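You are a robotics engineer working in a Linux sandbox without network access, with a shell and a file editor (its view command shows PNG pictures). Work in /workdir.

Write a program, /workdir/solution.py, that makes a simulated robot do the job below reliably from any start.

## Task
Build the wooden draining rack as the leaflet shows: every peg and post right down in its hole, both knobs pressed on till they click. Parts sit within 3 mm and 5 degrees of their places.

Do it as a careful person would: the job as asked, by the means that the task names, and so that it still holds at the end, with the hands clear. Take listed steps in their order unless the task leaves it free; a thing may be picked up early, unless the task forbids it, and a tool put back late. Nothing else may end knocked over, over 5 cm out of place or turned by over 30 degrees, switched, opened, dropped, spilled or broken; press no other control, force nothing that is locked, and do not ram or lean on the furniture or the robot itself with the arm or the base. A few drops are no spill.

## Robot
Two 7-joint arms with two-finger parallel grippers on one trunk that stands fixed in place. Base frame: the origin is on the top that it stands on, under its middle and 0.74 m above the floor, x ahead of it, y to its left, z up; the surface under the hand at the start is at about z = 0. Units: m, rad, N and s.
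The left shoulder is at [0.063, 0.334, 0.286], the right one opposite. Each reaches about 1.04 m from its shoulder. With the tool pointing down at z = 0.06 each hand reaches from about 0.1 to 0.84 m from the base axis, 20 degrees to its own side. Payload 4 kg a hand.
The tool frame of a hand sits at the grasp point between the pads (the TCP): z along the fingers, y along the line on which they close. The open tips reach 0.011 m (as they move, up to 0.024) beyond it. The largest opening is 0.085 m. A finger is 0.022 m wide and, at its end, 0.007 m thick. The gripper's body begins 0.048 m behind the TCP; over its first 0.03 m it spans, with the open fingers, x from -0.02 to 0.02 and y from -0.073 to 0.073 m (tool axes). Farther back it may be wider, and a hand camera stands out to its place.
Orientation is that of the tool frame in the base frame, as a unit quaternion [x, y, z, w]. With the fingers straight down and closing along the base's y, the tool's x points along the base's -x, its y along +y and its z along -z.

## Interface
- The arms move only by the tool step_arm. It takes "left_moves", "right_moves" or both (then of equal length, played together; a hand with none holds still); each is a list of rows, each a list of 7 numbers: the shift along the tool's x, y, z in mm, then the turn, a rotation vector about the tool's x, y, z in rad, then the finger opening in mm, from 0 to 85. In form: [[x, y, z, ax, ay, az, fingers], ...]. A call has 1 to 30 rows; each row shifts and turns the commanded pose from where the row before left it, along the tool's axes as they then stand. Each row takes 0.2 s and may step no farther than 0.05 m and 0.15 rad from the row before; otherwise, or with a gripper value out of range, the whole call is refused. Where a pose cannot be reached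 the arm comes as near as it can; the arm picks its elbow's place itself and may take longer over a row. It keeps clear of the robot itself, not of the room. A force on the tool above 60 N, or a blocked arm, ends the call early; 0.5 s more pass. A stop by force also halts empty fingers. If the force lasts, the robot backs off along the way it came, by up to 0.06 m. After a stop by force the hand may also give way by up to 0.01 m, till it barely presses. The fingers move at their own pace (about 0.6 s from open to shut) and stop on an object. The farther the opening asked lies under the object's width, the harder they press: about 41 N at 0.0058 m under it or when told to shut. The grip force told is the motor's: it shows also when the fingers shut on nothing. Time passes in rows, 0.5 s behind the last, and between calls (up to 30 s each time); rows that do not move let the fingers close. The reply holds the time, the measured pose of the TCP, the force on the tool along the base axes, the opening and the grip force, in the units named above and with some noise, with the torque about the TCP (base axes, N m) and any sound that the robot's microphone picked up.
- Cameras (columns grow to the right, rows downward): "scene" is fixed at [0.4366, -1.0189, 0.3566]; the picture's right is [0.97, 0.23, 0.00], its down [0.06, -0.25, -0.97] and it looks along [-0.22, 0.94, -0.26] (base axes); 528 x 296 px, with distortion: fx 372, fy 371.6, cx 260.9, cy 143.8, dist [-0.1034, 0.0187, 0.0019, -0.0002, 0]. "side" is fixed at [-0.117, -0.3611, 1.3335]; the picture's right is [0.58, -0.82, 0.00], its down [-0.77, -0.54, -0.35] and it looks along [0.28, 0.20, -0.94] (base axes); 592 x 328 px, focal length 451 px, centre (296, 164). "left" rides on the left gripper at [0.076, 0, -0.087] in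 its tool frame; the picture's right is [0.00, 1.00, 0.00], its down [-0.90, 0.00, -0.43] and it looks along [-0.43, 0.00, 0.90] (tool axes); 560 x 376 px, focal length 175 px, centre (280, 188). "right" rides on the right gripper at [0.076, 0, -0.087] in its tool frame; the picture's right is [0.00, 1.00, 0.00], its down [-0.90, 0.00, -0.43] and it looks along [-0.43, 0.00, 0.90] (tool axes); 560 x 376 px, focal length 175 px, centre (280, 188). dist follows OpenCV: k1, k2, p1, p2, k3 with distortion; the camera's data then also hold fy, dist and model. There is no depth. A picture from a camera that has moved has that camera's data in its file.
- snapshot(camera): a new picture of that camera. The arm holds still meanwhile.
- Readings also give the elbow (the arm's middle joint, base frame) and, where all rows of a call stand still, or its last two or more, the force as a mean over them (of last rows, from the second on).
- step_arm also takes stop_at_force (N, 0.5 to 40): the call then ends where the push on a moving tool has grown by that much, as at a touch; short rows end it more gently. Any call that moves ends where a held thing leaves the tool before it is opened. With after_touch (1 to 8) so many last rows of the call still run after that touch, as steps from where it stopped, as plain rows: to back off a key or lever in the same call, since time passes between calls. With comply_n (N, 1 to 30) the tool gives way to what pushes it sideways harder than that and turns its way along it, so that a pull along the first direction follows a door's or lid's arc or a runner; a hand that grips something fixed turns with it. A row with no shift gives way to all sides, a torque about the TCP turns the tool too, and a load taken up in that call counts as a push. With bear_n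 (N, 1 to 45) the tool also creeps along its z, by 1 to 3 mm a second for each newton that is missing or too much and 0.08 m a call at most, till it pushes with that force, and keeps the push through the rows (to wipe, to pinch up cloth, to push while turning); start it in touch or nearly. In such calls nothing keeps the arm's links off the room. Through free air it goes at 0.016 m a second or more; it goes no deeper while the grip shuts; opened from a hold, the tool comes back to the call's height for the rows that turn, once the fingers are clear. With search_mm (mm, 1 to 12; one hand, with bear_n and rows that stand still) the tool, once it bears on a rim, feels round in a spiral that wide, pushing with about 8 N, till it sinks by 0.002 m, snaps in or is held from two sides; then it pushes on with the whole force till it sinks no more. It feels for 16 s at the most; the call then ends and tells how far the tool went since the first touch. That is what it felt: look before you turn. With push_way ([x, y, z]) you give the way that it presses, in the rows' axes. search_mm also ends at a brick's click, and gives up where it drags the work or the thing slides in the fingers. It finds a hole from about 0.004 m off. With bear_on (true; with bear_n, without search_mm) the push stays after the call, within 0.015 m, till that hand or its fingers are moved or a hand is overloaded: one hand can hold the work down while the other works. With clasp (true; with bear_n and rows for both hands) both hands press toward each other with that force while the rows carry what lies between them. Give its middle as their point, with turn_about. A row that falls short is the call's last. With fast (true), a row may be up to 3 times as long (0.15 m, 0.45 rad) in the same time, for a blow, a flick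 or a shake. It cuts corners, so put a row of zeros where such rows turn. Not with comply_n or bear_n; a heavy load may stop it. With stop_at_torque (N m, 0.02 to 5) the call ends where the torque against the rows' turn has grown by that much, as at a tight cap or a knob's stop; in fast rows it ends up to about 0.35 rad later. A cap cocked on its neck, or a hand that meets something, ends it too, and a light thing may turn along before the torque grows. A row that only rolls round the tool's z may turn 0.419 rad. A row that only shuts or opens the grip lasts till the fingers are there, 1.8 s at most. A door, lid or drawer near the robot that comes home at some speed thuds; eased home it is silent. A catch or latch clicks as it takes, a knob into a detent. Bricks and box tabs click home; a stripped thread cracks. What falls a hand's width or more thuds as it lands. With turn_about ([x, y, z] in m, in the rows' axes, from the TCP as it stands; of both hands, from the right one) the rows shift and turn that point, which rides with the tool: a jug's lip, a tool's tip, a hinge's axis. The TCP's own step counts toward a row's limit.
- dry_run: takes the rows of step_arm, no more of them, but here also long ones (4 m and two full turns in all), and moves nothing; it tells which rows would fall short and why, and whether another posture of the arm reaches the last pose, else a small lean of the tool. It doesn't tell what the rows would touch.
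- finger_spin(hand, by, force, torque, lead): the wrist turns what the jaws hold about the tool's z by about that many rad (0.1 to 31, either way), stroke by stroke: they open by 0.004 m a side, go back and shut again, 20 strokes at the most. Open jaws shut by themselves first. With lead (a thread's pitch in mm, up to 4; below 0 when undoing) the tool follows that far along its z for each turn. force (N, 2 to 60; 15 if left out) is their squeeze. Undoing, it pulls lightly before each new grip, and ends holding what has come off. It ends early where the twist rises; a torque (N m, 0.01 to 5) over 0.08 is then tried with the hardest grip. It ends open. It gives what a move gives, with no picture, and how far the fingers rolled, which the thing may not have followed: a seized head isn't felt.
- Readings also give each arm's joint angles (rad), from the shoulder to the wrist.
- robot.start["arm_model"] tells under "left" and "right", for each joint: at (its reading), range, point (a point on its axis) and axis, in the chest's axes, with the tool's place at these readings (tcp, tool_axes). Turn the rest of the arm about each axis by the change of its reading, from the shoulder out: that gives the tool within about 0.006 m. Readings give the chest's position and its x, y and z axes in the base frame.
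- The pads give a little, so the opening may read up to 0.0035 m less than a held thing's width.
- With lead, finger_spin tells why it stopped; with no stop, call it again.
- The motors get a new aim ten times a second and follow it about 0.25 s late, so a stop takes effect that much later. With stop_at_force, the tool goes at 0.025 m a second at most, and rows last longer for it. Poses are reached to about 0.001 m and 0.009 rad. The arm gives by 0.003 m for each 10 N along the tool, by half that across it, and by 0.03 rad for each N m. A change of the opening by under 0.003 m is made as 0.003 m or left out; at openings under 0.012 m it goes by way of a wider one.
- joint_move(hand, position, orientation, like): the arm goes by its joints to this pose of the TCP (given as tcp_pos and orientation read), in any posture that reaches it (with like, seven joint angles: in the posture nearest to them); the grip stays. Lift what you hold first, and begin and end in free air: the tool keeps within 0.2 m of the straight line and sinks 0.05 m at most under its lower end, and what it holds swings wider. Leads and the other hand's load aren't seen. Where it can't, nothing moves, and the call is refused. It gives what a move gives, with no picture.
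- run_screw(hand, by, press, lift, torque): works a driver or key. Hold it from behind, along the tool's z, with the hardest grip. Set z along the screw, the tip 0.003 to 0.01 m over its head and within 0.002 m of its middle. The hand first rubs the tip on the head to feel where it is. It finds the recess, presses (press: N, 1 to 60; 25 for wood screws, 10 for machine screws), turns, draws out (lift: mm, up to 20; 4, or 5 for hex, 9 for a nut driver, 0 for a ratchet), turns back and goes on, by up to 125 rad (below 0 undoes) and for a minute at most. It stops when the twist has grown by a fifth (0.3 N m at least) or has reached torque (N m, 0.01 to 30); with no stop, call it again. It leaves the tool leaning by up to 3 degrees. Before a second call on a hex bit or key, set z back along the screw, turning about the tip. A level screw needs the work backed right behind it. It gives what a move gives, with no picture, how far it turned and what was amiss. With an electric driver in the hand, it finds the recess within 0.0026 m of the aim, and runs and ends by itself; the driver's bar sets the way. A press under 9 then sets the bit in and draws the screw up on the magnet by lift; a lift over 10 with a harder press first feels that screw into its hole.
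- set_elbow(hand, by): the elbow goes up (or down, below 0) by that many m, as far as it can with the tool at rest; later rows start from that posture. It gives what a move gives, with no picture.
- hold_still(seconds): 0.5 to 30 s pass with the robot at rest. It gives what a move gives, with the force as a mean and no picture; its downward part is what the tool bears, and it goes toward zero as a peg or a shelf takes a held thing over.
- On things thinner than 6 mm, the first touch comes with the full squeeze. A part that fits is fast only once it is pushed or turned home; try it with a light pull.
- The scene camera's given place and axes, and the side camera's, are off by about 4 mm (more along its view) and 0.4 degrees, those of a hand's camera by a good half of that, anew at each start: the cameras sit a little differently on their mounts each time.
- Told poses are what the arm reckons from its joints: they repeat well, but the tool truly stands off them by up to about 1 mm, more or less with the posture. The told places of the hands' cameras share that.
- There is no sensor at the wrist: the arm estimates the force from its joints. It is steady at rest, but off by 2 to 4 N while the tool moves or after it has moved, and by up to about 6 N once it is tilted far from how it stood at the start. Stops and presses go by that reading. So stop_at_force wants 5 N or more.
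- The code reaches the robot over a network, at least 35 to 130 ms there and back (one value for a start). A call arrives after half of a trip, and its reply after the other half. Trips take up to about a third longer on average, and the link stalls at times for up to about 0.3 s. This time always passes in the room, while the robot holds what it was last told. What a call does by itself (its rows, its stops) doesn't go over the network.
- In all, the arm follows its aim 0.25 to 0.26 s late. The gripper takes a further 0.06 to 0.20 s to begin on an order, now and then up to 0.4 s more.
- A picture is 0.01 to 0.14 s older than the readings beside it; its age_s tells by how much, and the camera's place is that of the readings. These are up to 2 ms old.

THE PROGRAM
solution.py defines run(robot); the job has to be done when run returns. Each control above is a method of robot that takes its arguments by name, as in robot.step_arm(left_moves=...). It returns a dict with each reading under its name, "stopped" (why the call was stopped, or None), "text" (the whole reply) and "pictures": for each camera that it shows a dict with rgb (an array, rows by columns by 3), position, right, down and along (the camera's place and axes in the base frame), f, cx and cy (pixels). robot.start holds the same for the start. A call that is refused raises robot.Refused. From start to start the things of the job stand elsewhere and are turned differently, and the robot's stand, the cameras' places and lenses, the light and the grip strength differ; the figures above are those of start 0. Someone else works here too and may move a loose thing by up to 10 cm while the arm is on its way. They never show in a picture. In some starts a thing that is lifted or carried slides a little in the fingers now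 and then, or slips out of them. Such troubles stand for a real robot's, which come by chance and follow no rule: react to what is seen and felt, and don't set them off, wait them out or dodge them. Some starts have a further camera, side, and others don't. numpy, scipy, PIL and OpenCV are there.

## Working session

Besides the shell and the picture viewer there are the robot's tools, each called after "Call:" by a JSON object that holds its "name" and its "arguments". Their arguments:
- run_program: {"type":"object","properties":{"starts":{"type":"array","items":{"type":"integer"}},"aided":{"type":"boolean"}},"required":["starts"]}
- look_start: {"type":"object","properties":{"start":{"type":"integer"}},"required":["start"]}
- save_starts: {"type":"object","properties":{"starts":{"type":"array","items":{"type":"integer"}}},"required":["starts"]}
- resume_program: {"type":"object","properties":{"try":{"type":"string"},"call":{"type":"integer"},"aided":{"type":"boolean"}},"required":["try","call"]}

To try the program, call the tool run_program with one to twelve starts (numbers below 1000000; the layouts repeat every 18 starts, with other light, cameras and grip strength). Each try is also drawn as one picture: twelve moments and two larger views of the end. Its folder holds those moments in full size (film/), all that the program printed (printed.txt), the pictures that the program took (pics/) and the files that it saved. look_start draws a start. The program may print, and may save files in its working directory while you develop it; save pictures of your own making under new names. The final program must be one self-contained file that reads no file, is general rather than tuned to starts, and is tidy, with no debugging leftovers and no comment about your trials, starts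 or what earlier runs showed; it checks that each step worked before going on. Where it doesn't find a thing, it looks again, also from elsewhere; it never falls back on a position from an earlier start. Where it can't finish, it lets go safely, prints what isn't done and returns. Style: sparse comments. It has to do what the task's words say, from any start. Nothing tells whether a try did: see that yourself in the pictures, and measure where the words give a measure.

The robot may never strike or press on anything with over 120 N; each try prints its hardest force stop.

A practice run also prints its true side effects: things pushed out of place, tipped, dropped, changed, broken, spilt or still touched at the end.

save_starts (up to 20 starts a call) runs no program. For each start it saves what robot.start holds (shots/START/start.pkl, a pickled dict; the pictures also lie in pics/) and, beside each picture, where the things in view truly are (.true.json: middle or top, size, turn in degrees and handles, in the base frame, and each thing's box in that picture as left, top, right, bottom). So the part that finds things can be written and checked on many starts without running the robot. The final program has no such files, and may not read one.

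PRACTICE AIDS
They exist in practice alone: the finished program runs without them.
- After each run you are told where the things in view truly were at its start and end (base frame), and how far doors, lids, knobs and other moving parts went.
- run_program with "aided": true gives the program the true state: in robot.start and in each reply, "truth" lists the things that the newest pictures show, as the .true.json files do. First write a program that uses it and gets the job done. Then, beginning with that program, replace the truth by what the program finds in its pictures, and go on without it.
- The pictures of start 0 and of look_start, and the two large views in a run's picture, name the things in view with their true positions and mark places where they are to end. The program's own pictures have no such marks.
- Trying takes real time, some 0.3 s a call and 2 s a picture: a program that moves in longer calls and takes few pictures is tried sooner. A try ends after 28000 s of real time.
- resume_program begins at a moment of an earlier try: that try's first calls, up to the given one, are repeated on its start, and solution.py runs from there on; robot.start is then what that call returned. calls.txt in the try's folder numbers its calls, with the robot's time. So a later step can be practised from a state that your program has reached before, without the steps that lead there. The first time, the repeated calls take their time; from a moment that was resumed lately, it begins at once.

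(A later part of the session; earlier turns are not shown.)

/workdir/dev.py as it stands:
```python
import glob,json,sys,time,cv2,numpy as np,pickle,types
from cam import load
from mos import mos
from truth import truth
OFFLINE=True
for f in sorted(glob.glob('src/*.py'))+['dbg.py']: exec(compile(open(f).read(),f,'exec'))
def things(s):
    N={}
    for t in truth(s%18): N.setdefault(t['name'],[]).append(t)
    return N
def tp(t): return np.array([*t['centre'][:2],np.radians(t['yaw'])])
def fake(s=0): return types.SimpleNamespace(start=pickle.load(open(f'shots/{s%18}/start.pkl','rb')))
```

```bash
cd /workdir && cat src/b_vision.py
```

```text
# ---------------------------------------------------------------- seeing

class View:
    """A hand camera's picture, its colours taken relative to the table's."""

    def __init__(self, picture, gap, mount):
        self.f = picture['f']
        self.centre = np.array([picture['cx'], picture['cy']], float)
        self.told = np.asarray(picture['position'], float)
        u, _, vt = np.linalg.svd(np.stack([picture[k] for k in ('right', 'down', 'along')], 1))
        self.told_axes = u @ vt
        self.remount(mount)
        c, s = np.cos(0.446), np.sin(0.446)
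        self.tool_axes = self.told_axes @ np.array([[0, 1, 0], [-c, 0, -s], [-s, 0, c]])
        self.tool = self.told - self.tool_axes @ CAMERA
        rgb = np.asarray(picture['rgb'], np.float32)[..., :3]
        self.free = np.ones(rgb.shape[:2], np.float32)
        self.free[int(self.centre[1] + 0.72 * self.f):] = 0
        fingers = [s @ self.tool_axes.T + self.tool for s in gripper_solids(gap)[:8]]
        self.between = self.free * ~self.silhouette(fingers, 1)
        self.free[self.silhouette(fingers, 7)] = 0
        log = np.log(cv2.GaussianBlur(rgb, (0, 0), 0.8) + 6)
        lab = np.stack([log.mean(2), log[..., 0] - log[..., 1], log[..., 1] - log[..., 2]], -1)
        pixels = lab[self.free > 0][::7]
        pixels = pixels[(pixels[:, 1] > 0.05) & (pixels[:, 1] < 0.45)]
        table = np.array([4.9, 0.23, 0.38])
        if len(pixels) > 100:
            pixels = pixels[pixels[:, 2] > np.percentile(pixels[:, 2], 90) - 0.08]
            table = np.median(pixels[pixels[:, 0] >= np.percentile(pixels[:, 0], 30)], 0)
        light, red, yellow = np.moveaxis((lab - table).astype(np.float32), -1, 0)
        self.light, self.red, self.yellow = light, red, yellow
        self.grey = cv2.GaussianBlur(rgb @ np.float32([0.45, 0.55, 0]), (0, 0), 0.6)
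        paint = np.exp(table[0] + np.array([[2, 1], [-1, 1], [-1, -2]]) @ table[1:] / 3)
        tones = cv2.GaussianBlur(rgb, (0, 0), 0.6) / np.float32(paint)
        self.gold, self.jade = tones @ np.float32([-0.3, 1, -0.35]), tones @ np.float32([-0.75, 1, 0])
        self.teal = step(-red, 0.33, 0.55)
        self.wood = step(red - yellow - 0.1 * light, 0.1, 0.2) * step(red, -0.17, -0.1) * step(-light, 0, 0.15)
        self.slate = (step(-red, 0.1, 0.17) * step(-yellow, 0.2, 0.28) * step(-light, 0.1, 0.3)
                      * step(light, -1.3, -1.05) * (1 - self.teal))
        self.table = (step(yellow - 0.12 * np.minimum(light, 0), -0.16, -0.1) * step(red, -0.16, -0.11)
                      * step(yellow - red, -0.14, -0.1) * step(-yellow, -0.28, -0.2) * step(light, -1.0, -0.8))

    def remount(self, mount):
        self.pos = self.told + self.told_axes @ mount[:3]
        self.axes = self.told_axes @ Rotation.from_rotvec(mount[3:]).as_matrix()

    def project(self, points):
        d = (np.asarray(points) - self.pos) @ self.axes
        return np.clip(self.centre - 0.5 + self.f * d[..., :2] / np.maximum(d[..., 2:], 0.004), -9e3, 9e3)

    def ray(self, uv):
        return lift((np.asarray(uv) + 0.5 - self.centre) / self.f, 1.0) @ self.axes.T

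    def back(self, uv, z):
        d = self.ray(uv)
        return self.pos + d * ((z - self.pos[2]) / d[..., 2])[..., None]

    def silhouette(self, solids, grow=0):
        mask = np.zeros(self.free.shape, np.uint8)
        for s in solids:
            hull = cv2.convexHull(np.round(self.project(s) * 8).astype(np.int32))
            cv2.fillConvexPoly(mask, hull, 1, shift=3)
        return cv2.dilate(mask, np.ones((2 * grow + 1,) * 2, np.uint8)) > 0

    def without(self, parts, grow=2):
        """The same view with these parts left out."""
        view = copy.copy(self)
        solids = [s for p in parts for s in p.solids() if ((s - self.pos) @ self.axes[:, 2]).min() > 0.005]
        view.free = self.free * ~self.silhouette(solids, grow)
        return view

    def close_up(self):
        """The same view, right up to the fingers."""
        view = copy.copy(self)
        view.free = self.between
        return view

    def pick(self, image, uv, order=1):
        values = ndimage.map_coordinates(image, uv.reshape(-1, 2).T[::-1], order=order, mode='nearest')
        return values.reshape(uv.shape[:-1])

    def sample(self, image, points):
        return self.pick(image, self.project(points))

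    def sees(self, points):
        uv = self.project(points)
        inside = np.all((uv > 1) & (uv < np.array(self.free.shape[::-1]) - 2), -1)
        return inside & (self.pick(self.free, uv, 0) > 0.5)

    def edges(self, image, points, normals, reach):
        uv = self.project(points)
        along = self.project(points + 0.001 * normals) - uv
        found, rise = self.rises(image, uv, along / np.maximum(norm(along), 1e-9)[:, None], reach)
        return found, rise * self.sees(points)

    def rises(self, image, uv, along, reach):
        """Pixels near these where the image rises most in the given ways, and by how much."""
        t = np.arange(-reach - 0.5, reach + 0.6, 0.25)
        line = self.pick(image, uv[:, None] + t[:, None] * along[:, None])
        rise = ndimage.gaussian_filter1d(line, 2.0, axis=1, order=1, mode='nearest') * 4
        k = np.clip(rise.argmax(1), 1, len(t) - 2)
        a, b, c = (rise[np.arange(len(k)), k + i] for i in (-1, 0, 1))
        shift = t[k] + 0.125 * (a - c) / np.minimum(a - 2 * b + c, -1e-9)
        good = (abs(shift) < reach) & (b >= a) & (b >= c)
        return uv + np.where(good, shift, 0)[:, None] * along, np.where(good, np.maximum(b, 0), 0)


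class Shape:
    """Edge points of a flat part in its own frame; normals point from dark to light.

    With by_hue its outline must show in colour too, which a shadow's edge does not.
    Bores that may be filled don't count in a search.
    """

    def __init__(self, size, bores=(), outline=1.0, level=0.0, by_hue=False, filled=False):
        self.level, self.top = level, level + size[2]
        uv, normal, group = [], [], []
        for axis, s in itertools.product((0, 1), (-1, 1)):
            n = np.eye(2)[axis] * s
            run = np.linspace(-1, 1, int(size[1 - axis] / 0.008) + 4) * (size[1 - axis] / 2 - 0.004)
            uv.append(n * size[axis] / 2 + run[:, None] * np.eye(2)[1 - axis])
            normal.append(np.tile(n, (len(run), 1)))
            group += [-1] * len(run)
        for i, (u, v, r) in enumerate(bores):
            n = heading(np.linspace(0, 2 * np.pi, 20 if r < 0.02 else 40, endpoint=False))
            uv.append((u, v) + r * n)
            normal.append(n)
            group += [i] * len(n)
        self.uv, self.normal, self.group = np.vstack(uv), np.vstack(normal), np.array(group)
        self.weight = np.where(self.group < 0, outline, 1.0)
        self.hued, self.sought = (self.group < 0) * int(by_hue), (self.group < 0) | (not filled)

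    def points(self, view, pose):
        xy, n = place(pose, self.uv), turn(self.normal, pose[2])
        side_seen = (self.group < 0) & (((view.pos[:2] - xy) * n).sum(1) > 0)
        return lift(xy, np.where(side_seen, self.level, self.top)), lift(n, 0.0)

    def search(self, views, pose, reach, swing):
        """The pose within reach and swing at which the edges show best."""
        line = np.linspace(-reach, reach, 2 * min(int(reach / 0.0015), 7) + 1)
        shifts = lift(np.stack(np.meshgrid(line, line), -1).reshape(-1, 1, 2), 0.0)
        turns = np.linspace(-swing, swing, 2 * min(int(swing / 0.012), 5) + 1)
        score = np.zeros((len(turns), len(shifts)))
        for view in views:
            p, n = self.points(view, pose)
            images = [view.light + 1.5 * view.yellow, 0.3 * view.light + 2.2 * view.yellow]
            gy, gx = np.stack([np.gradient(cv2.GaussianBlur(i, (0, 0), 0.9)) * view.free for i in images], -1)
            d = view.project(p + 0.001 * n) - view.project(p)
            d /= norm(d)[:, None]
            for i, a in enumerate(turns):
                uv = np.round(view.project(lift(turn(p[:, :2] - pose[:2], a) + pose[:2], p[:, 2]) + shifts)).astype(int)
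                u, v = np.clip(uv[..., 0], 0, gx.shape[1] - 1), np.clip(uv[..., 1], 0, gx.shape[0] - 1)
                rise = gx[v, u, self.hued] * d[:, 0] + gy[v, u, self.hued] * d[:, 1]
                score[i] += np.tanh(rise * (u == uv[..., 0]) * (v == uv[..., 1]) / 0.1) @ self.sought
        i, k = np.unravel_index(score.argmax(), score.shape)
        return pose + [*shifts[k, 0, :2], turns[i]]

    def measure(self, view, pose, reach=2.0):
        p, n = self.points(view, pose)
        uv, rise = view.edges(view.grey, p, n, reach)
        contrast = rise / (view.pick(view.grey, uv) + 10)
        pixel = norm(p - view.pos) / view.f
        out, inner = (view.sample(view.yellow, p + s * pixel[:, None] * n) for s in (2, -2))
        no_shadow = np.maximum(step(out - inner, 0.02, 0.1), 1 - self.hued)
        return uv, p[:, 2], step(contrast, 0.025, 0.12) * self.weight * no_shadow, pixel

    def misfit(self, view, pose, seen):
        uv, z, _, pixel = seen
        off = view.back(uv, z)[:, :2] - place(pose, self.uv)
        return (off * turn(self.normal, pose[2])).sum(1) / pixel

    def fit(self, view, pose, reach, swing):
        """Refined pose, and the share of the edges in view that agree with it."""
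        if reach:
            pose = self.search([view], pose, reach, swing)
        x, kind = np.r_[pose, 0, 0], (self.group >= 0).astype(int)
        for width in (2.5, 1.5):
            seen = self.measure(view, x[:3], width)

            def cost(y):
                off = self.misfit(view, y[:3], seen) - y[3:][kind]
                return np.r_[off * seen[2], (y[:3] - pose) * (30, 30, 4), y[3:] * 2]
            x = least_squares(cost, x, loss='cauchy', f_scale=0.3, x_scale=[1e-3, 1e-3, 1e-2, 1, 1]).x
        shown = view.sees(self.points(view, x[:3])[0])
        agree = (abs(self.misfit(view, x[:3], seen) - x[3:][kind]) < 0.8) & (seen[2] > 0.1 * self.weight)
        return x[:3], (agree & shown).sum() / max(shown.sum(), 0.15 * len(self.uv))


BASE_SHAPE = Shape(BASE, BORES, 0.35)
SHAPES = {BOARD: BASE_SHAPE, BLOCK: Shape(HOLDER, SOCKET_BORES, 0.7, by_hue=True, filled=True),
          BAR: Shape(RAIL, RAIL_BORES, 0.6, by_hue=True)}


def calibrate(views, pose, mount):
    """The camera's error on its mount, from views of the base at several turns of the hand."""
    seen = []
    for v in views:
        own, _ = BASE_SHAPE.fit(v, pose, 0.012, 0.036)
        x = np.r_[mount, own]
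        for width in (4.0, 2.5, 1.5):
            s = BASE_SHAPE.measure(v, x[6:], width)

            def single(y):
                v.remount(y[:6])
                return np.r_[BASE_SHAPE.misfit(v, y[6:], s) * s[2], (y[:6] - mount) * 60]
            x = least_squares(single, x, loss='cauchy', f_scale=0.3 * width, x_scale=1e-3).x
            v.remount(x[:6])
        seen.append(BASE_SHAPE.measure(v, x[6:], 1.5))
    kind = (BASE_SHAPE.group >= 0).astype(int)

    def cost(y):
        parts = [y[:3] * 100, y[3:6] * 80]
        for v, s in zip(views, seen):
            v.remount(y[:6])
            parts.append((BASE_SHAPE.misfit(v, y[6:9], s) - y[9:][kind]) * s[2])
        return np.concatenate(parts)
    y = np.r_[mount, pose, 0, 0]
    for loss, scale in (('soft_l1', 1.0), ('cauchy', 0.35)):
        y = least_squares(cost, y, loss=loss, f_scale=scale, x_scale=[1e-3] * 9 + [1, 1]).x
    left = cost(y)[6:]
    return y[:6], y[6:9], np.sqrt(np.mean(np.minimum(left[left != 0] ** 2, 1)))


def outline(view, solid):
    """Pixels along a convex solid's outline, their outward normals and the points there."""
    uv = view.project(solid)
    order = cv2.convexHull(uv.astype(np.float32), returnPoints=False)[:, 0]
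    order = np.r_[order, order[0]]
    length = np.r_[0, np.cumsum(norm(np.diff(uv[order], axis=0)))]
    s = np.linspace(0, length[-1], int(min(length[-1], 400)), endpoint=False)
    i = np.searchsorted(length, s, 'right') - 1
    t = ((s - length[i]) / (length[i + 1] - length[i]))[:, None]
    a, b = order[i], order[i + 1]
    d = uv[b] - uv[a]
    normal = np.stack([d[:, 1], -d[:, 0]], 1) / norm(d)[:, None]
    normal *= np.sign(((uv[a] - uv.mean(0)) * normal).sum(1))[:, None]
    depth = (solid - view.pos) @ view.axes[:, 2]
    w = t * depth[a, None] / (t * depth[a, None] + (1 - t) * depth[b, None])
    return uv[a] + t * d, normal, solid[a] + w * (solid[b] - solid[a])


def match(view, image, uv, normal, reach, contrast):
    """The shift in pixels that lays an outline on the edge of a bright thing, and the share that agrees."""
    gy, gx = np.gradient(cv2.GaussianBlur(image, (0, 0), 0.8))
    line = np.arange(-reach, reach + 0.1, 0.5 if reach < 12 else 1.0)
    shifts = np.stack(np.meshgrid(line, line), -1).reshape(-1, 2)
    q = uv + shifts[:, None]
    fall = -(view.pick(gx, q) * normal[:, 0] + view.pick(gy, q) * normal[:, 1]) * view.pick(view.free, q, 0)
    share = 1 / (abs(normal) @ abs(normal).sum(0) + 1e-6)
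    score = np.tanh(fall / contrast) @ share / share.sum() - 0.1 * (norm(shifts) / reach) ** 2
    x = np.r_[shifts[score.argmax()], 0.0]
    rows = np.c_[normal, np.ones(len(uv))]
    for width in (2.0, 1.5):
        found, rise = view.rises(-image, uv + x[:2], normal, width)
        weight = step(rise, 0.3 * contrast, contrast) * view.pick(view.free, found, 0)
        off = ((found - uv) * normal).sum(1)
        for _ in range(5):
            w = weight / (1 + ((off - rows @ x) / 0.4) ** 2)
            x += np.linalg.solve(rows.T @ (rows * w[:, None]) + np.diag([0.2, 0.2, 3.0]),
                                 rows.T @ (w * (off - rows @ x)) - [0, 0, 3.0 * x[2]])
    agree = (abs(off - rows @ x) < 0.8) & (weight > 0.2)
    shown = view.pick(view.free, uv + x[:2], 0) > 0
    return x[:2], (agree @ share) / max(shown @ share, 0.5 * share.sum())


class Sheet:
    """A grid over the table."""

    def __init__(self, cell, x=(-0.15, 0.72), y=(-0.8, 0.75)):
        self.cell, self.origin = cell, np.array([x[0], y[0]])
        self.xy = np.stack(np.meshgrid(np.arange(*x, cell), np.arange(*y, cell), indexing='ij'), -1)
        self.shape = self.xy.shape[:2]

    def index(self, xy):
        ij = np.round((np.asarray(xy)[..., :2] - self.origin) / self.cell).astype(int)
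        return np.clip(ij[..., 0], 0, self.shape[0] - 1), np.clip(ij[..., 1], 0, self.shape[1] - 1)

    def mosaic(self, views, layer, z):
        points = lift(self.xy, z)
        total, weight = np.zeros(self.shape), np.full(self.shape, 1e-3)
        for v in views:
            w = v.sees(points) * ((v.pos[2] - z) / norm(points - v.pos)) ** 4
            total += w * v.sample(getattr(v, layer), points)
            weight += w
        return (total / weight).astype(np.float32)

    def offsets(self, reach):
        n = int(reach / self.cell) + 1
        return np.stack(np.mgrid[-n:n + 1, -n:n + 1], -1) * self.cell

    def disc(self, radius):
        return (norm(self.offsets(radius)) <= radius + 1e-6).astype(np.uint8)

    def spots(self, image, size, count, area):
        """Likely poses in the area of a rectangle, or with one size a disc, that stands out."""
        offsets = self.offsets(norm(size[:2]) / 2 + 0.02)
        best, angle = np.full(self.shape, -9.0), np.zeros(self.shape)
        for a in np.arange(0, np.pi, 0.035) if len(size) > 1 else [0]:
            if len(size) > 1:
                out = (abs(turn(offsets, -a)) - np.array(size[:2]) / 2).max(-1)
            else:
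                out = norm(offsets) - size[0] / 2
            inner, ring = out < 0, (out > 0.003) & (out < 0.018)
            score = cv2.filter2D(image, -1, np.float32(inner / inner.sum() - ring / ring.sum()),
                                 borderType=cv2.BORDER_CONSTANT)
            angle[score > best] = a
            best = np.maximum(best, score)
        found, best[~area] = [], -9
        for _ in range(count):
            ij = np.unravel_index(best.argmax(), best.shape)
            found.append((best[ij], np.r_[self.xy[ij], angle[ij]]))
            best[norm(self.xy - self.xy[ij]) < min(size[0], 0.05)] = -9
        return found

    def paint(self, solids):
        """The heights of these solids."""
        heights = np.zeros(self.shape, np.float32)
        for s in sorted(solids, key=lambda s: s[:, 2].max()):
            corners = np.round((s[:, :2] - self.origin)[:, ::-1] / self.cell * 8).astype(np.int32)
            cv2.fillConvexPoly(heights, cv2.convexHull(corners), float(s[:, 2].max()), shift=3)
        return heights


COARSE, FINE = Sheet(0.004), Sheet(0.002)
```

```bash
cd /workdir && ls runs | tail -12; cat runs/018_start19/log.txt | grep -nE "DROP|SOUGHT|TROUBLE|^take|^set |^shove|hunt|RESULT|check" | head -90 | cut -c1-260; cat rep.py
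```

```text
016_start1
016_start2
016_start3
016_start4
017_start10
017_start12
017_start6
017_start7
017_start8
017_start9
018_start19
018_start20
1:PLANNED DROPS (0 6 10 11 13)
108:DROP post 2 20 [0.387 0.121 0.071]
109:TROUBLE the post was dropped on purpose
119:   hunt post 3 ((0.087 [0.390 0.194 0.105] [0.027 0.000] 1) (0.086 [0.390 0.194 0.103] [0.086 -0.006] 0))
130:   hunt post 6 ((0.076 [0.390 0.194 0.105] [0.049 0.000] 1) (0.072 [0.390 0.194 0.103] [5.5 -0.0] 0))
131:SOUGHT post looks 17-22 uv [-0.282 0.066] z 0.105 lean 0 (true 0 err (-2.000 0.000 -0.000))
156:RESULT post [1.862 2.709 -0.301]
161:   check [1.050 1.366 0.000] 0.889
194:RESULT post [1.742 -1.401 -0.399]
199:   check [0.458 -0.460 -0.000] 1.000
233:RESULT rail [1.288 -2.887 -0.761]
265:RESULT knob [1.9 -2.7 -4.3]
295:RESULT knob [2.4 -5.0 -5.5]
337:RESULT peg [0.886 -1.191 -0.272]
342:   check [-0.179 -0.263 0.000] 1.000
359:DROP peg 3 32 [0.341 0.226 0.069]
360:TROUBLE the peg was dropped on purpose
370:   hunt peg 3 ((0.300 [0.201 0.318 0.006] [1.284 1.571] 1) (0.300 [0.201 0.318 0.006] [4.4 1.6] 1))
403:   hunt peg 6 ((0.227 [0.202 0.316 0.006] [4.4 1.6] 1) (0.227 [0.202 0.316 0.006] [1.289 1.571] 1))
404:SOUGHT peg looks 56-63 uv [-0.403 -0.125] z 0.006 lean 90 (true 90 err (-1.000 3.000 0.000))
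405:take peg 5.939 left 0.030 [0.214 0.360 0.027 1.289 0.600] [0.214 0.360 0.051 1.289 0.600]
414:set peg -3.297 [0.382 0.411 0.093 2.206 -0.971]
432:   hunt peg 3 ((0.157 [0.371 0.429 0.048] [0.036 0.000] 1) (0.147 [0.371 0.430 0.047] [0.101 -0.010] 0))
443:   hunt peg 6 ((0.160 [0.371 0.430 0.048] [0.039 0.000] 1) (0.150 [0.371 0.429 0.047] [3.687 -0.006] 0))
444:SOUGHT peg looks 64-69 uv [-0.518 0.043] z 0.048 lean 0 (true 0 err (1.000 2.000 -1.000))
471:RESULT peg [1.267 -1.346 -0.186]
476:   check [-0.283 -0.153 -0.000] 1.000
507:RESULT peg [0.692 -0.601 -0.294]
512:   check [0.232 0.120 0.000] 1.000
562:RESULT peg [1.010 -1.615 0.414]
567:   check [-0.113 -0.510 -0.000] 1.000
603:RESULT peg [0.312 -1.276 -0.194]
608:   check [0.059 -0.270 0.000] 1.000
624:DROP peg 2 23 [0.268 0.189 0.069]
625:TROUBLE the peg was dropped on purpose
635:   hunt peg 3 ((0.256 [0.249 0.246 0.028] [5.0 1.3] 0) (0.254 [0.248 0.246 0.027] [5.1 1.3] 0))
652:   hunt peg 6 ((0.243 [0.246 0.244 0.025] [5.1 1.2] 0) (0.237 [0.246 0.245 0.024] [5.1 1.2] 0))
653:SOUGHT peg looks 96-101 uv [-0.332 -0.080] z 0.025 lean 71 (true 112 err (0.000 1.000 2.000))
654:take peg 8.919 right 0.030 [0.247 0.242 0.041 -1.220 0.150] [0.247 0.242 0.065 -1.220 0.150]
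663:set peg -4.987 [0.240 0.364 0.055 2.334 -1.084]
668:TROUBLE the right hand met something
701:set peg -2.268 [0.144 -0.561 0.055 0.925 -1.084]
720:   hunt peg 3 ((0.210 [0.153 -0.547 0.048] [0.009 0.000] 1) (0.200 [0.151 -0.545 0.047] [2.291 -0.045] 0))
733:   hunt peg 6 ((0.134 [0.153 -0.547 0.048] [-0.035 0.000] 1) (0.130 [0.153 -0.546 0.046] [3.676 0.010] 0))
734:SOUGHT peg looks 110-115 uv [0.459 -0.170] z 0.048 lean 0 (true 180 err (-1.000 1.000 -1.000))
763:RESULT peg [-0.367 1.129 -0.599]
768:   check [0.031 -1.750 0.000] 0.933
789:DROP peg 12 13 [0.275 -0.054 0.126]
790:TROUBLE the peg was dropped on purpose
800:   hunt peg 3 ((0.045 [0.258 -0.391 0.047] [1.763 0.144] 0) (0.044 [0.276 -0.002 0.077] [0.059 0.000] 1))
829:   hunt peg 11 ((0.057 [-0.037 0.309 -0.000] [6.4 0.8] 0) (0.049 [-0.028 0.310 0.012] [6.1 0.9] 0))
857:   hunt peg 6 ((0.062 [-0.027 0.299 0.009] [6.4 0.8] 0) (0.045 [-0.007 0.266 0.030] [6.7 0.8] 0))
858:SOUGHT peg looks 122-134 uv [-0.387 -0.350] z 0.009 lean 47 (true 0 err (-301.000 302.000 -69.000))
859:take peg 12.761 right 0.030 [-0.037 0.298 0.026 0.098 -0.750] [-0.037 0.298 0.050 0.098 -0.750]
867:take peg 13.484 right 0.030 [-0.039 0.298 0.025 0.098 -0.900] [-0.039 0.298 0.049 0.098 -0.900]
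872:take peg 14.761 right 0.020 [-0.037 0.298 0.026 0.098 -0.750] [-0.037 0.298 0.050 0.098 -0.750]
877:take peg 15.484 right 0.020 [-0.039 0.298 0.025 0.098 -0.900] [-0.039 0.298 0.049 0.098 -0.900]
903:shove peg 2.794 right [-0.043 0.307 0.028 0.883 -0.600] [0.007 -0.070 0.000]
926:   hunt peg 3 ((0.047 [0.089 0.398 0.048] [0.068 0.000] 1) (0.044 [0.021 0.528 0.006] [2.364 1.571] 1))
936:   hunt peg 6 ((-0.025 [0.241 -0.013 0.057] [-2.424 0.000] 1))
937:   hunt peg 6 ((-0.006 [0.016 0.518 0.011] [3.001 1.267] 0) (-0.012 [0.010 0.517 0.009] [-0.085 1.755] 0))
966:   hunt peg 14 ((-0.013 [-0.078 0.386 -0.038] [5.7 0.8] 0) (-0.017 [0.426 -0.089 -0.007] [4.9 2.4] 0))
992:   hunt peg 20 ((0.053 [0.275 -0.001 0.077] [-0.007 0.000] 1) (0.050 [0.275 -0.001 0.077] [3.933 -0.013] 0))
1005:   hunt peg 6 ((0.140 [0.275 -0.001 0.078] [1.780 0.008] 0) (0.133 [0.275 -0.001 0.077] [-0.065 0.000] 1))
1006:SOUGHT peg looks 135-157 uv [-0.088 -0.047] z 0.078 lean 0 (true 0 err (1.000 2.000 -0.000))
1093:RESULT peg [1.1 2.1 4.2]
1098:   check [0.115 -2.056 0.000] 1.000
1109:RESULT tamp peg 0.087 False
1141:RESULT peg [0.367 0.114 -0.295]
1146:   check [-0.703 1.781 -0.000] 0.667
1163:DROP pot 8 31 [0.369 -0.267 0.205]
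1164:TROUBLE the pot was dropped on purpose
1175:   hunt pot 3 ((0.246 [0.380 -0.273 0.048] [0.196 0.000] 1) (0.240 [0.380 -0.266 0.045] [4.6 0.2] 0))
1186:   hunt pot 6 ((0.252 [0.380 -0.274 0.048] [0.092 0.000] 1) (0.243 [0.380 -0.268 0.045] [4.6 0.1] 0))
1187:SOUGHT pot looks 181-186 uv [0.184 0.059] z 0.048 lean 0 (true 0 err (-1.000 1.000 -1.000))
1314:TROUBLE the pot does not go into its hole
1315:set pot -5.143 [0.161 -0.177 0.089 0.989 0.329]
1331:   hunt pot 3 ((0.058 [0.157 -0.173 0.039] [0.544 0.189] 0) (0.057 [0.155 -0.173 0.037] [0.416 0.212] 0))
1347:   hunt pot 6 ((0.155 [0.165 -0.168 0.047] [0.549 0.065] 0) (0.155 [0.165 -0.168 0.046] [0.540 0.044] 0))
1348:SOUGHT pot looks 207-212 uv [0.080 -0.157] z 0.047 lean 4 (true 0 err (-2.000 -0.000 -1.000))
1349:take pot 0.273 left 0.073 [0.167 -0.167 0.078 -2.593 -0.150] [0.167 -0.167 0.102 -2.593 -0.150]
1357:set pot -5.291 [0.160 -0.107 0.079 -1.346 -0.083]
1373:   hunt pot 3 ((0.045 [0.156 -0.102 0.041] [6.7 0.1] 0) (0.045 [0.157 -0.099 0.041] [5.8 0.1] 0))
1386:   hunt pot 6 ((0.163 [0.159 -0.101 0.045] [0.328 0.019] 0) (0.161 [0.159 -0.100 0.046] [6.1 0.0] 0))
1387:SOUGHT pot looks 213-218 uv [0.012 -0.163] z 0.045 lean 1 (true 0 err (1.000 0.000 -3.000))
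1510:TROUBLE the pot does not go into its hole
1511:set pot -5.094 [0.164 -0.118 0.085 -1.043 0.096]
1527:   hunt pot 3 ((0.036 [0.163 -0.126 0.040] [0.741 0.121] 0) (0.035 [0.166 -0.127 0.041] [1.457 0.105] 0))
1557:   hunt pot 11 ((0.068 [0.154 -0.123 0.040] [0.055 0.271] 0) (0.066 [0.155 -0.119 0.040] [6.0 0.3] 0))
1570:   hunt pot 6 ((0.057 [0.164 -0.125 0.045] [0.920 0.049] 0) (0.057 [0.163 -0.125 0.044] [0.652 0.074] 0))
from dev import *
import dev
def states(d):
    S=[];f=open(d+'/state.pkl','rb')
    try:
        while 1: S.append(pickle.load(f))
    except EOFError: pass
    fs=sorted(x for x in glob.glob(d+'/pics/*.png') if not x.split('/')[-1].startswith('000'))
    return {s['n']:dict(s,f=fs[s['n']-1]) for s in S}
def scene(s):
    B=Bench([Arm(fake(),n) for n in ('left','right')]); c=load(s['f'])
    for p,(o,a) in zip(B.parts,s['parts']): p.origin,p.axes=o.copy(),a.copy()
    B.holder.riders=[p for p in B.rods if abs(p.origin[2]-0.008)<1e-6]
    v=View(c,s['gap'],s['mount']); v.rgb=c['rgb']
    return B,v,(B.parts[s['load']] if s['load'] is not None else None)
def zoom(v,centre,w,h,K,parts=(),pts=None,label=''):
    x0,y0=int(np.clip(centre[0]-w/2,0,560-w)),int(np.clip(centre[1]-h/2,0,376-h))
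    im=cv2.resize(v.rgb[y0:y0+h,x0:x0+w,::-1],None,fx=K,fy=K,interpolation=cv2.INTER_CUBIC)
    def dr(U,col):
        for u in U: cv2.circle(im,tuple(np.round((u-[x0,y0]+0.5)*K-0.5).astype(int)),0 if K<4 else 1,col,-1)
    for p in parts:
        for s in p.solids(): dr(outline(v,s)[0][::2],(0,255,0))
    if pts is not None: dr(v.project(pts),(0,0,255))
    cv2.putText(im,str(label),(2,12),0,0.45,(0,255,255),1)
    return im
if __name__=='__main__':
    out=[]
    for a in sys.argv[1:]:
        d,ns=a.split(':'); d=glob.glob('runs/'+d.replace('_','_start'))[0]; S=states(d)
        for n in ns.split(','):
            B,v,p=scene(S[int(n)])
            out.append(zoom(v,(280,200),90,150,3,[p] if p else [],BASE_SHAPE.points(v,B.base.pose)[0],a.split(':')[0]+':'+n))
    mos(out,'viz/a.png',6,1)
```

```bash
cd /workdir && sed -n '1006,1163p' runs/018_start19/log.txt | cut -c1-200; ls runs/018_start19 runs/018_start19/film
```

```text
SOUGHT peg looks 135-157 uv [-0.088 -0.047] z 0.078 lean 0 (true 0 err (1.000 2.000 -0.000))
plan peg 5.030 right 0.030 [0.274 -0.001 0.120 1.992 0.150] [0.275 -0.053 0.100 1.907 0.150]
   dry left 15 left hand would fall short: row 14 (row 14: joint 1 at its end (1 is at the shoulder); short by 0.046 m and 0.017 rad; another posture of the arm reaches the last pose)
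   dry left 13 left hand would fall short: row 12 (row 12: joint 1 at its end (1 is at the shoulder); short by 0.03 m and 0.017 rad; another posture of the arm reaches the last pose)
   dry left 17 left hand would fall short: row 14, 15, 16 (row 14: joint 1 at its end (1 is at the shoulder); short by 0.087 m and 0.035 rad; another posture of the arm reaches the last pose)
   dry left 22 left hand would fall short: row 12, 13, 14, 15, 16, 17, 18, 19, 20, 21 (row 12: joint 1, 6 at its end (1 is at the shoulder); short by 0.02 m and 0.0 rad; another posture of the arm rea
      l t1366 5 [295.6 31.9 380.6] 1.009 -0.003 F-2,0,-2 g85.3    (hardest press of base, trunk or arm so far: 70 N stops so far: 1)
swing left [0.180 0.640 0.400 1.201 -0.002]
   dry right 14 every row is in reach
   dry right 18 every row is in reach
      r t1375 21 [379.7 -348.1 399.6] 0.394 0.001 F-0,1,-1 g30.0    (hardest press of base, trunk or arm so far: 70 N stops so far: 1)
      r t1380 21 [273.1 -0.7 399.5] 1.995 0.156 F-1,1,-0 g30.0    (hardest press of base, trunk or arm so far: 70 N stops so far: 1)
      r t1390 6 [274.5 -0.3 172.7] 1.994 0.153 F-2,1,0 g30.0  {'stop_a': 12}  (hardest press of base, trunk or arm so far: 70 N stops so far: 1)
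      r t1390 1 [274.8 -0.4 173.2] 1.994 0.153 F-2,1,0 g30.0    (hardest press of base, trunk or arm so far: 70 N stops so far: 1)
      r t1393 2 [274.3 -0.4 119.5] 1.994 0.153 F-1,1,1 g30.0  {'stop_a': 8}  (hardest press of base, trunk or arm so far: 70 N stops so far: 1)
      r t1394 2 [274.2 -0.5 119.5] 1.993 0.147 F-1,1,1 g12.0    (hardest press of base, trunk or arm so far: 70 N stops so far: 1)
      r t1396 3 [274.7 -0.1 144.8] 1.992 0.152 F-1,1,-0 g12.0 foot [275.1 -1.7 55.5]   (hardest press of base, trunk or arm so far: 70 N stops so far: 1)
   dry right 5 every row is in reach
      r t1397 4 [275.3 -54.6 215.2] 1.904 0.135 F-1,1,1 g12.0 foot [275.3 -54.7 125.9]   (hardest press of base, trunk or arm so far: 70 N stops so far: 1)
    look#158 r
   sight base [0.191 0.019 0.308] 0.953
      r t1400 2 [274.9 -53.7 163.7] 1.906 0.138 F-1,1,1 g12.0 foot [274.9 -54.1 74.4] {'stop_a': 12}  (hardest press of base, trunk or arm so far: 70 N stops so far: 1)
    look#159 r
   sight base [-0.297 0.007 0.285] 0.991
   gauge [-2.447 -2.210 0.000] 0.881
      r t1402 1 [277.2 -52.8 139.5] 1.904 0.138 F-2,-1,1 g12.0 foot [274.8 -55.4 50.2] {'stop_a': 8} STOP  the force on the tool changed by as much as was a (hardest press of base, trunk or arm so far
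      r t1403 1 [277.7 -51.7 148.2] 1.904 0.135 F-2,1,-1 g12.0 foot [275.3 -54.0 38.2] {'stop_a': 8}  (hardest press of base, trunk or arm so far: 70 N stops so far: 1)
      r t1404 1 [276.9 -53.3 147.5] 1.904 0.138 F-1,1,-0 g12.0 foot [274.5 -55.9 37.5] {'stop_a': 8}  (hardest press of base, trunk or arm so far: 70 N stops so far: 1)
      r t1404 1 [277.2 -52.7 147.7] 1.904 0.138 F-1,2,0 g12.0 foot [274.8 -55.3 37.7] {'stop_a': 8}  (hardest press of base, trunk or arm so far: 70 N stops so far: 1)
    look#160 r
   gauge [3.5 -8.5 -0.0] 0.595
      r t1406 3 [277.1 -52.9 185.4] 1.904 0.137 F-1,1,0 g12.0 foot [278.0 -63.8 75.4]   (hardest press of base, trunk or arm so far: 70 N stops so far: 1)
   dry right 12 every row is in reach
      r t1412 28 [272.2 -54.8 185.3] -1.387 0.041 F-3,0,1 g12.0 foot [274.9 -54.2 74.8]   (hardest press of base, trunk or arm so far: 70 N stops so far: 1)
    look#161 r
   sight base [0.480 -0.456 0.925] 0.912
    look#162 r
   sight base [-0.228 -0.130 1.194] 0.918
   gauge [-3.698 1.201 0.000] 0.710
      r t1414 1 [276.8 -57.3 148.6] -1.389 0.041 F-1,0,1 g12.0 foot [275.8 -55.5 38.1] {'stop_a': 8}  (hardest press of base, trunk or arm so far: 70 N stops so far: 1)
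      r t1415 1 [277.1 -57.1 148.4] -1.389 0.041 F-1,1,1 g12.0 foot [276.1 -55.3 37.9] {'stop_a': 8}  (hardest press of base, trunk or arm so far: 70 N stops so far: 1)
      r t1415 1 [276.1 -55.6 148.3] -1.387 0.041 F-1,-0,0 g12.0 foot [275.1 -53.8 37.8] {'stop_a': 8}  (hardest press of base, trunk or arm so far: 70 N stops so far: 1)
      r t1416 1 [276.9 -57.1 148.0] -1.389 0.041 F-1,0,0 g12.0 foot [275.9 -55.3 37.5] {'stop_a': 8}  (hardest press of base, trunk or arm so far: 70 N stops so far: 1)
      r t1417 1 [276.8 -57.0 148.0] -1.387 0.040 F-1,0,0 g12.0 foot [276.0 -55.3 37.5] {'stop_a': 8}  (hardest press of base, trunk or arm so far: 70 N stops so far: 1)
    look#163 r
   gauge [-0.724 -0.049 0.000] 0.745
      r t1418 1 [277.4 -56.2 145.4] -1.387 0.040 F-1,-1,-1 g12.0 foot [275.9 -54.6 34.9] {'stop_a': 8}  (hardest press of base, trunk or arm so far: 70 N stops so far: 1)
      r t1419 6 [277.1 -55.9 140.2] -1.387 0.040 F-1,-0,2 g12.0 foot [275.6 -54.3 29.7] {'stop_a': 7} STOP  the force on the tool changed by as much as was a (hardest press of base, trunk or arm so fa
   lowered (0 0) [-0.1 0.6 19.5]
      r t1420 4 [276.8 -56.5 186.1] -1.389 0.040 F-1,-1,1 g12.0 foot [275.3 -54.9 75.4]   (hardest press of base, trunk or arm so far: 70 N stops so far: 1)
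    look#164 r
   sight base [-0.275 -0.112 -0.276] 0.897
   gauge [-0.353 -0.002 0.000] 0.691
      r t1423 1 [277.0 -55.9 148.3] -1.387 0.040 F-0,1,1 g12.0 foot [275.1 -54.3 37.6] {'stop_a': 8}  (hardest press of base, trunk or arm so far: 70 N stops so far: 1)
      r t1423 1 [278.0 -56.2 148.3] -1.389 0.041 F-1,0,1 g12.0 foot [275.9 -54.4 37.6] {'stop_a': 8}  (hardest press of base, trunk or arm so far: 70 N stops so far: 1)
      r t1424 1 [277.4 -57.1 148.6] -1.389 0.041 F-1,-0,1 g12.0 foot [275.3 -55.3 37.9] {'stop_a': 8}  (hardest press of base, trunk or arm so far: 70 N stops so far: 1)
    look#165 r
   gauge [0.210 -0.380 0.000] 0.717
      r t1425 1 [278.9 -57.1 144.6] -1.389 0.040 F-1,0,2 g12.0 foot [277.2 -55.9 33.9] {'stop_a': 8}  (hardest press of base, trunk or arm so far: 70 N stops so far: 1)
      r t1426 5 [279.1 -57.7 140.0] -1.389 0.040 F-1,-0,2 g12.0 foot [277.4 -56.5 29.3] {'stop_a': 7} STOP  the force on the tool changed by as much as was a (hardest press of base, trunk or arm so fa
   lowered [0.001 0.002] [2.0 -1.5 19.5]
      r t1428 4 [278.4 -57.6 186.0] -1.387 0.041 F-1,1,2 g12.0 foot [276.6 -56.2 75.5]   (hardest press of base, trunk or arm so far: 70 N stops so far: 1)
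    look#166 r
   sight base [-0.074 0.370 0.084] 0.901
   gauge [0.122 0.634 -0.000] 0.717
      r t1430 1 [276.7 -56.5 147.6] -1.387 0.040 F-0,0,1 g12.0 foot [275.1 -54.6 37.1] {'stop_a': 8}  (hardest press of base, trunk or arm so far: 70 N stops so far: 1)
    look#167 r
   gauge [-0.311 -0.353 0.000] 0.715
      r t1431 1 [277.6 -53.7 145.1] -1.387 0.040 F-1,-0,2 g12.0 foot [275.7 -52.2 34.6] {'stop_a': 8}  (hardest press of base, trunk or arm so far: 70 N stops so far: 1)
      r t1432 1 [277.0 -54.8 145.1] -1.389 0.041 F-1,0,0 g12.0 foot [275.0 -53.1 34.6] {'stop_a': 8}  (hardest press of base, trunk or arm so far: 70 N stops so far: 1)
      r t1433 6 [278.0 -54.1 140.3] -1.387 0.040 F-2,-0,2 g12.0 foot [276.1 -52.6 29.8] {'stop_a': 7} STOP  the force on the tool changed by as much as was a (hardest press of base, trunk or arm so fa
   lowered [-0.002 -0.000] [0.8 2.0 19.5]
      r t1435 4 [276.9 -55.0 186.1] -1.387 0.041 F-1,0,0 g12.0 foot [274.9 -53.3 75.3]   (hardest press of base, trunk or arm so far: 70 N stops so far: 1)
    look#168 r
   sight base [0.182 -0.044 -0.393] 0.898
   gauge [0.922 0.295 0.000] 1.000
      r t1437 1 [276.5 -56.3 148.3] -1.389 0.040 F-1,1,1 g12.0 foot [275.2 -54.5 37.5] {'stop_a': 8}  (hardest press of base, trunk or arm so far: 70 N stops so far: 1)
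    look#169 r
   gauge [-0.318 -0.237 -0.000] 1.000
      r t1438 1 [276.0 -56.9 144.8] -1.389 0.041 F-2,-0,1 g12.0 foot [274.6 -55.2 34.0] {'stop_a': 8}  (hardest press of base, trunk or arm so far: 70 N stops so far: 1)
      r t1438 1 [275.4 -56.6 145.2] -1.387 0.040 F-2,0,1 g12.0 foot [274.1 -55.0 34.4] {'stop_a': 8}  (hardest press of base, trunk or arm so far: 70 N stops so far: 1)
      r t1439 1 [274.8 -57.5 144.6] -1.389 0.040 F-2,0,2 g12.0 foot [273.5 -55.9 33.8] {'stop_a': 8}  (hardest press of base, trunk or arm so far: 70 N stops so far: 1)
      r t1440 1 [274.8 -57.4 144.6] -1.387 0.040 F-2,-0,2 g12.0 foot [273.5 -55.8 33.8] {'stop_a': 8}  (hardest press of base, trunk or arm so far: 70 N stops so far: 1)
      r t1441 5 [275.4 -57.6 134.5] -1.387 0.040 F-1,0,0 g12.0 foot [274.1 -56.0 23.7] {'stop_a': 7}  (hardest press of base, trunk or arm so far: 70 N stops so far: 1)
      r t1443 5 [276.1 -57.5 127.2] -1.387 0.040 F-1,-2,-1 g12.0 foot [274.8 -55.9 16.4] {'stop_a': 14} STOP  the force on the tool changed by as much as was a (hardest press of base, trunk or arm so 
   lowered [0.001 -0.002] [-0.7 -1.3 6.4]
      r t1444 3 [277.3 -55.4 125.0] -1.387 0.050 F-2,-1,15 g12.0 foot [276.6 -52.5 14.2] {'bear_n': 20}  (hardest press of base, trunk or arm so far: 70 N stops so far: 1)
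RESULT peg [1.1 2.1 4.2]
      r t1446 2 [276.9 -56.3 125.1] -1.387 0.052 F-0,0,0 g26.0    (hardest press of base, trunk or arm so far: 70 N stops so far: 1)
      r t1447 1 [275.7 -56.9 145.0] -1.387 0.044 F-1,0,0 g26.0    (hardest press of base, trunk or arm so far: 70 N stops so far: 1)
    look#170 r
   sight base [0.011 -0.470 -0.452] 0.897
   check [0.115 -2.056 0.000] 1.000
   dry right 6 every row is in reach
      r t1451 17 [275.5 -54.9 222.7] 0.507 -0.001 F-2,0,-1 g0.0    (hardest press of base, trunk or arm so far: 70 N stops so far: 1)
    look#171 r
   sight base [0.522 0.680 0.725] 0.913
      r t1454 2 [275.2 -55.9 158.3] 0.505 -0.001 F-1,1,1 g0.0  {'stop_a': 12}  (hardest press of base, trunk or arm so far: 70 N stops so far: 1)
    look#172 r
   sight base [0.101 0.122 -0.248] 0.886
      r t1455 1 [275.9 -54.1 139.7] 0.505 -0.001 F-3,0,2 g0.0  {'stop_a': 8}  (hardest press of base, trunk or arm so far: 70 N stops so far: 1)
      r t1457 7 [276.6 -54.1 128.7] 0.505 -0.001 F-1,1,2 g0.0  {'stop_a': 8} STOP  the force on the tool changed by as much as was a (hardest press of base, trunk or arm so far: 70 N stops so far: 1)
      r t1459 6 [277.8 -51.5 128.8] 0.504 -0.009 F-2,-1,25 g0.0  {'bear_n': 25}  (hardest press of base, trunk or arm so far: 70 N stops so far: 1)
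RESULT tamp peg 0.087 False
      r t1460 1 [276.7 -54.1 148.5] 0.505 0.001 F-2,0,0 g0.0    (hardest press of base, trunk or arm so far: 70 N stops so far: 1)
plan peg 1.440 right 0.030 [0.220 0.193 0.098 0.676 0.150] [0.276 -0.093 0.100 1.929 0.150]
   dry right 8 every row is in reach
   dry right 15 every row is in reach
      r t1463 13 [219.7 194.0 223.5] 0.675 0.152 F-2,-0,1 g30.0    (hardest press of base, trunk or arm so far: 70 N stops so far: 1)
    look#173 r
   sight holder [-2.9 -1.0 5.1] 0.990
      r t1467 2 [220.0 193.1 149.8] 0.673 0.151 F-1,-0,0 g30.0  {'stop_a': 12}  (hardest press of base, trunk or arm so far: 70 N stops so far: 1)
    look#174 r
   sight holder [0.333 0.098 -0.299] 0.974
      r t1468 1 [217.1 191.9 150.3] 0.683 0.149 F-0,1,1 g30.0    (hardest press of base, trunk or arm so far: 70 N stops so far: 1)
      r t1470 2 [217.5 191.5 98.0] 0.681 0.150 F-2,0,1 g30.0  {'stop_a': 8}  (hardest press of base, trunk or arm so far: 70 N stops so far: 1)
      r t1471 2 [217.5 191.6 98.2] 0.681 0.151 F-2,1,1 g12.0    (hardest press of base, trunk or arm so far: 70 N stops so far: 1)
      r t1472 3 [217.2 191.6 123.3] 0.681 0.151 F-2,-0,0 g12.0 foot [216.5 190.9 33.1]   (hardest press of base, trunk or arm so far: 70 N stops so far: 1)
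   dry right 9 every row is in reach
      r t1476 16 [275.7 -93.8 215.7] 1.932 0.152 F-2,2,0 g12.0 foot [276.2 -94.7 125.5]   (hardest press of base, trunk or arm so far: 70 N stops so far: 1)
    look#175 r
   sight base [-0.188 0.084 -0.975] 0.934
      r t1479 2 [275.2 -93.7 164.7] 1.930 0.151 F-2,0,1 g12.0 foot [275.7 -94.6 74.5] {'stop_a': 12}  (hardest press of base, trunk or arm so far: 70 N stops so far: 1)
    look#176 r
   sight base [-0.293 -0.142 -1.492] 0.917
   gauge [-0.976 1.127 0.000] 0.596
      r t1481 1 [275.9 -93.6 129.1] 1.930 0.150 F-2,-0,4 g12.0 foot [275.3 -93.2 38.9] {'stop_a': 8}  (hardest press of base, trunk or arm so far: 70 N stops so far: 1)
      r t1482 1 [276.4 -94.7 127.9] 1.930 0.151 F-1,1,1 g12.0 foot [275.9 -94.4 37.7] {'stop_a': 8}  (hardest press of base, trunk or arm so far: 70 N stops so far: 1)
    look#177 r
   gauge [-0.308 -0.778 0.000] 0.713
      r t1482 1 [276.5 -93.7 124.4] 1.930 0.151 F-2,0,0 g12.0 foot [275.7 -94.2 34.2] {'stop_a': 8}  (hardest press of base, trunk or arm so far: 70 N stops so far: 1)
      r t1484 6 [276.5 -93.5 114.5] 1.930 0.151 F-2,0,0 g12.0 foot [275.7 -94.0 24.3] {'stop_a': 7}  (hardest press of base, trunk or arm so far: 70 N stops so far: 1)
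      r t1486 6 [276.4 -93.5 100.0] 1.930 0.151 F-2,0,1 g12.0 foot [275.6 -94.0 9.8] {'stop_a': 14} STOP  the force on the tool changed by as much as was a (hardest press of base, trunk or arm so far:
   lowered (0 0) [0.031 0.225 -0.199]
      r t1488 3 [276.8 -93.2 99.9] 1.932 0.155 F-4,-2,19 g12.0 foot [276.0 -94.1 9.7] {'bear_n': 20}  (hardest press of base, trunk or arm so far: 70 N stops so far: 1)
RESULT peg [0.367 0.114 -0.295]
      r t1489 2 [276.7 -93.2 100.0] 1.931 0.155 F-1,1,0 g25.6    (hardest press of base, trunk or arm so far: 70 N stops so far: 1)
      r t1490 2 [276.3 -94.0 144.3] 1.932 0.148 F-3,1,0 g25.6    (hardest press of base, trunk or arm so far: 70 N stops so far: 1)
    look#178 r
   sight base [-0.138 0.126 -0.488] 0.973
   check [-0.703 1.781 -0.000] 0.667
plan pot 1.711 right 0.073 [0.405 -0.286 0.079 -0.373 0.150] [0.301 -0.174 0.089 2.674 0.150]
   dry right 8 every row is in reach
   dry right 20 every row is in reach
      r t1496 23 [405.5 -286.6 221.0] -0.375 0.151 F-1,0,1 g73.3    (hardest press of base, trunk or arm so far: 70 N stops so far: 1)
    look#179 r
   sight pot [2.831 -2.402 -0.000] 0.765
      r t1500 2 [405.8 -286.4 142.0] -0.371 0.150 F-1,0,1 g73.3  {'stop_a': 12}  (hardest press of base, trunk or arm so far: 70 N stops so far: 1)
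    look#180 r
   sight pot [-1.176 -1.261 -0.000] 0.759
      r t1501 1 [406.7 -290.1 141.6] -0.381 0.151 F-2,0,1 g73.3    (hardest press of base, trunk or arm so far: 70 N stops so far: 1)
      r t1504 2 [406.8 -289.8 79.3] -0.381 0.150 F-1,0,0 g73.3  {'stop_a': 8}  (hardest press of base, trunk or arm so far: 70 N stops so far: 1)
      r t1505 2 [406.6 -289.8 79.2] -0.381 0.150 F-1,0,0 g54.8    (hardest press of base, trunk or arm so far: 70 N stops so far: 1)
      r t1506 3 [407.2 -289.9 104.2] -0.381 0.150 F-1,0,-1 g54.8 foot [407.1 -290.0 25.0]   (hardest press of base, trunk or arm so far: 70 N stops so far: 1)
   dry right 15 every row is in reach
      r t1508 5 [400.5 -284.6 260.8] -0.262 0.156 F-0,-0,-0 g54.8 foot [400.2 -284.1 181.6]   (hardest press of base, trunk or arm so far: 70 N stops so far: 1)
      r t1510 5 [368.7 -266.5 284.6] 0.333 0.145 F-1,-1,1 g67.2 foot [369.2 -266.7 205.4]   (heard: thud hardest press of base, trunk or arm so far: 70 N stops so far: 1)
DROP pot 8 31 [0.369 -0.267 0.205]
runs/018_start19:
calls.txt
drops.jsonl
film
film.png
log.txt
pics
printed.txt
solution.py
state.pkl

runs/018_start19/film:
00_0s.png
01_91s.png
02_150s.png
03_309s.png
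04_609s.png
05_849s.png
06_1164s.png
07_1433s.png
08_1966s.png
09_2688s.png
10_2979s.png
11_3378s.png
```

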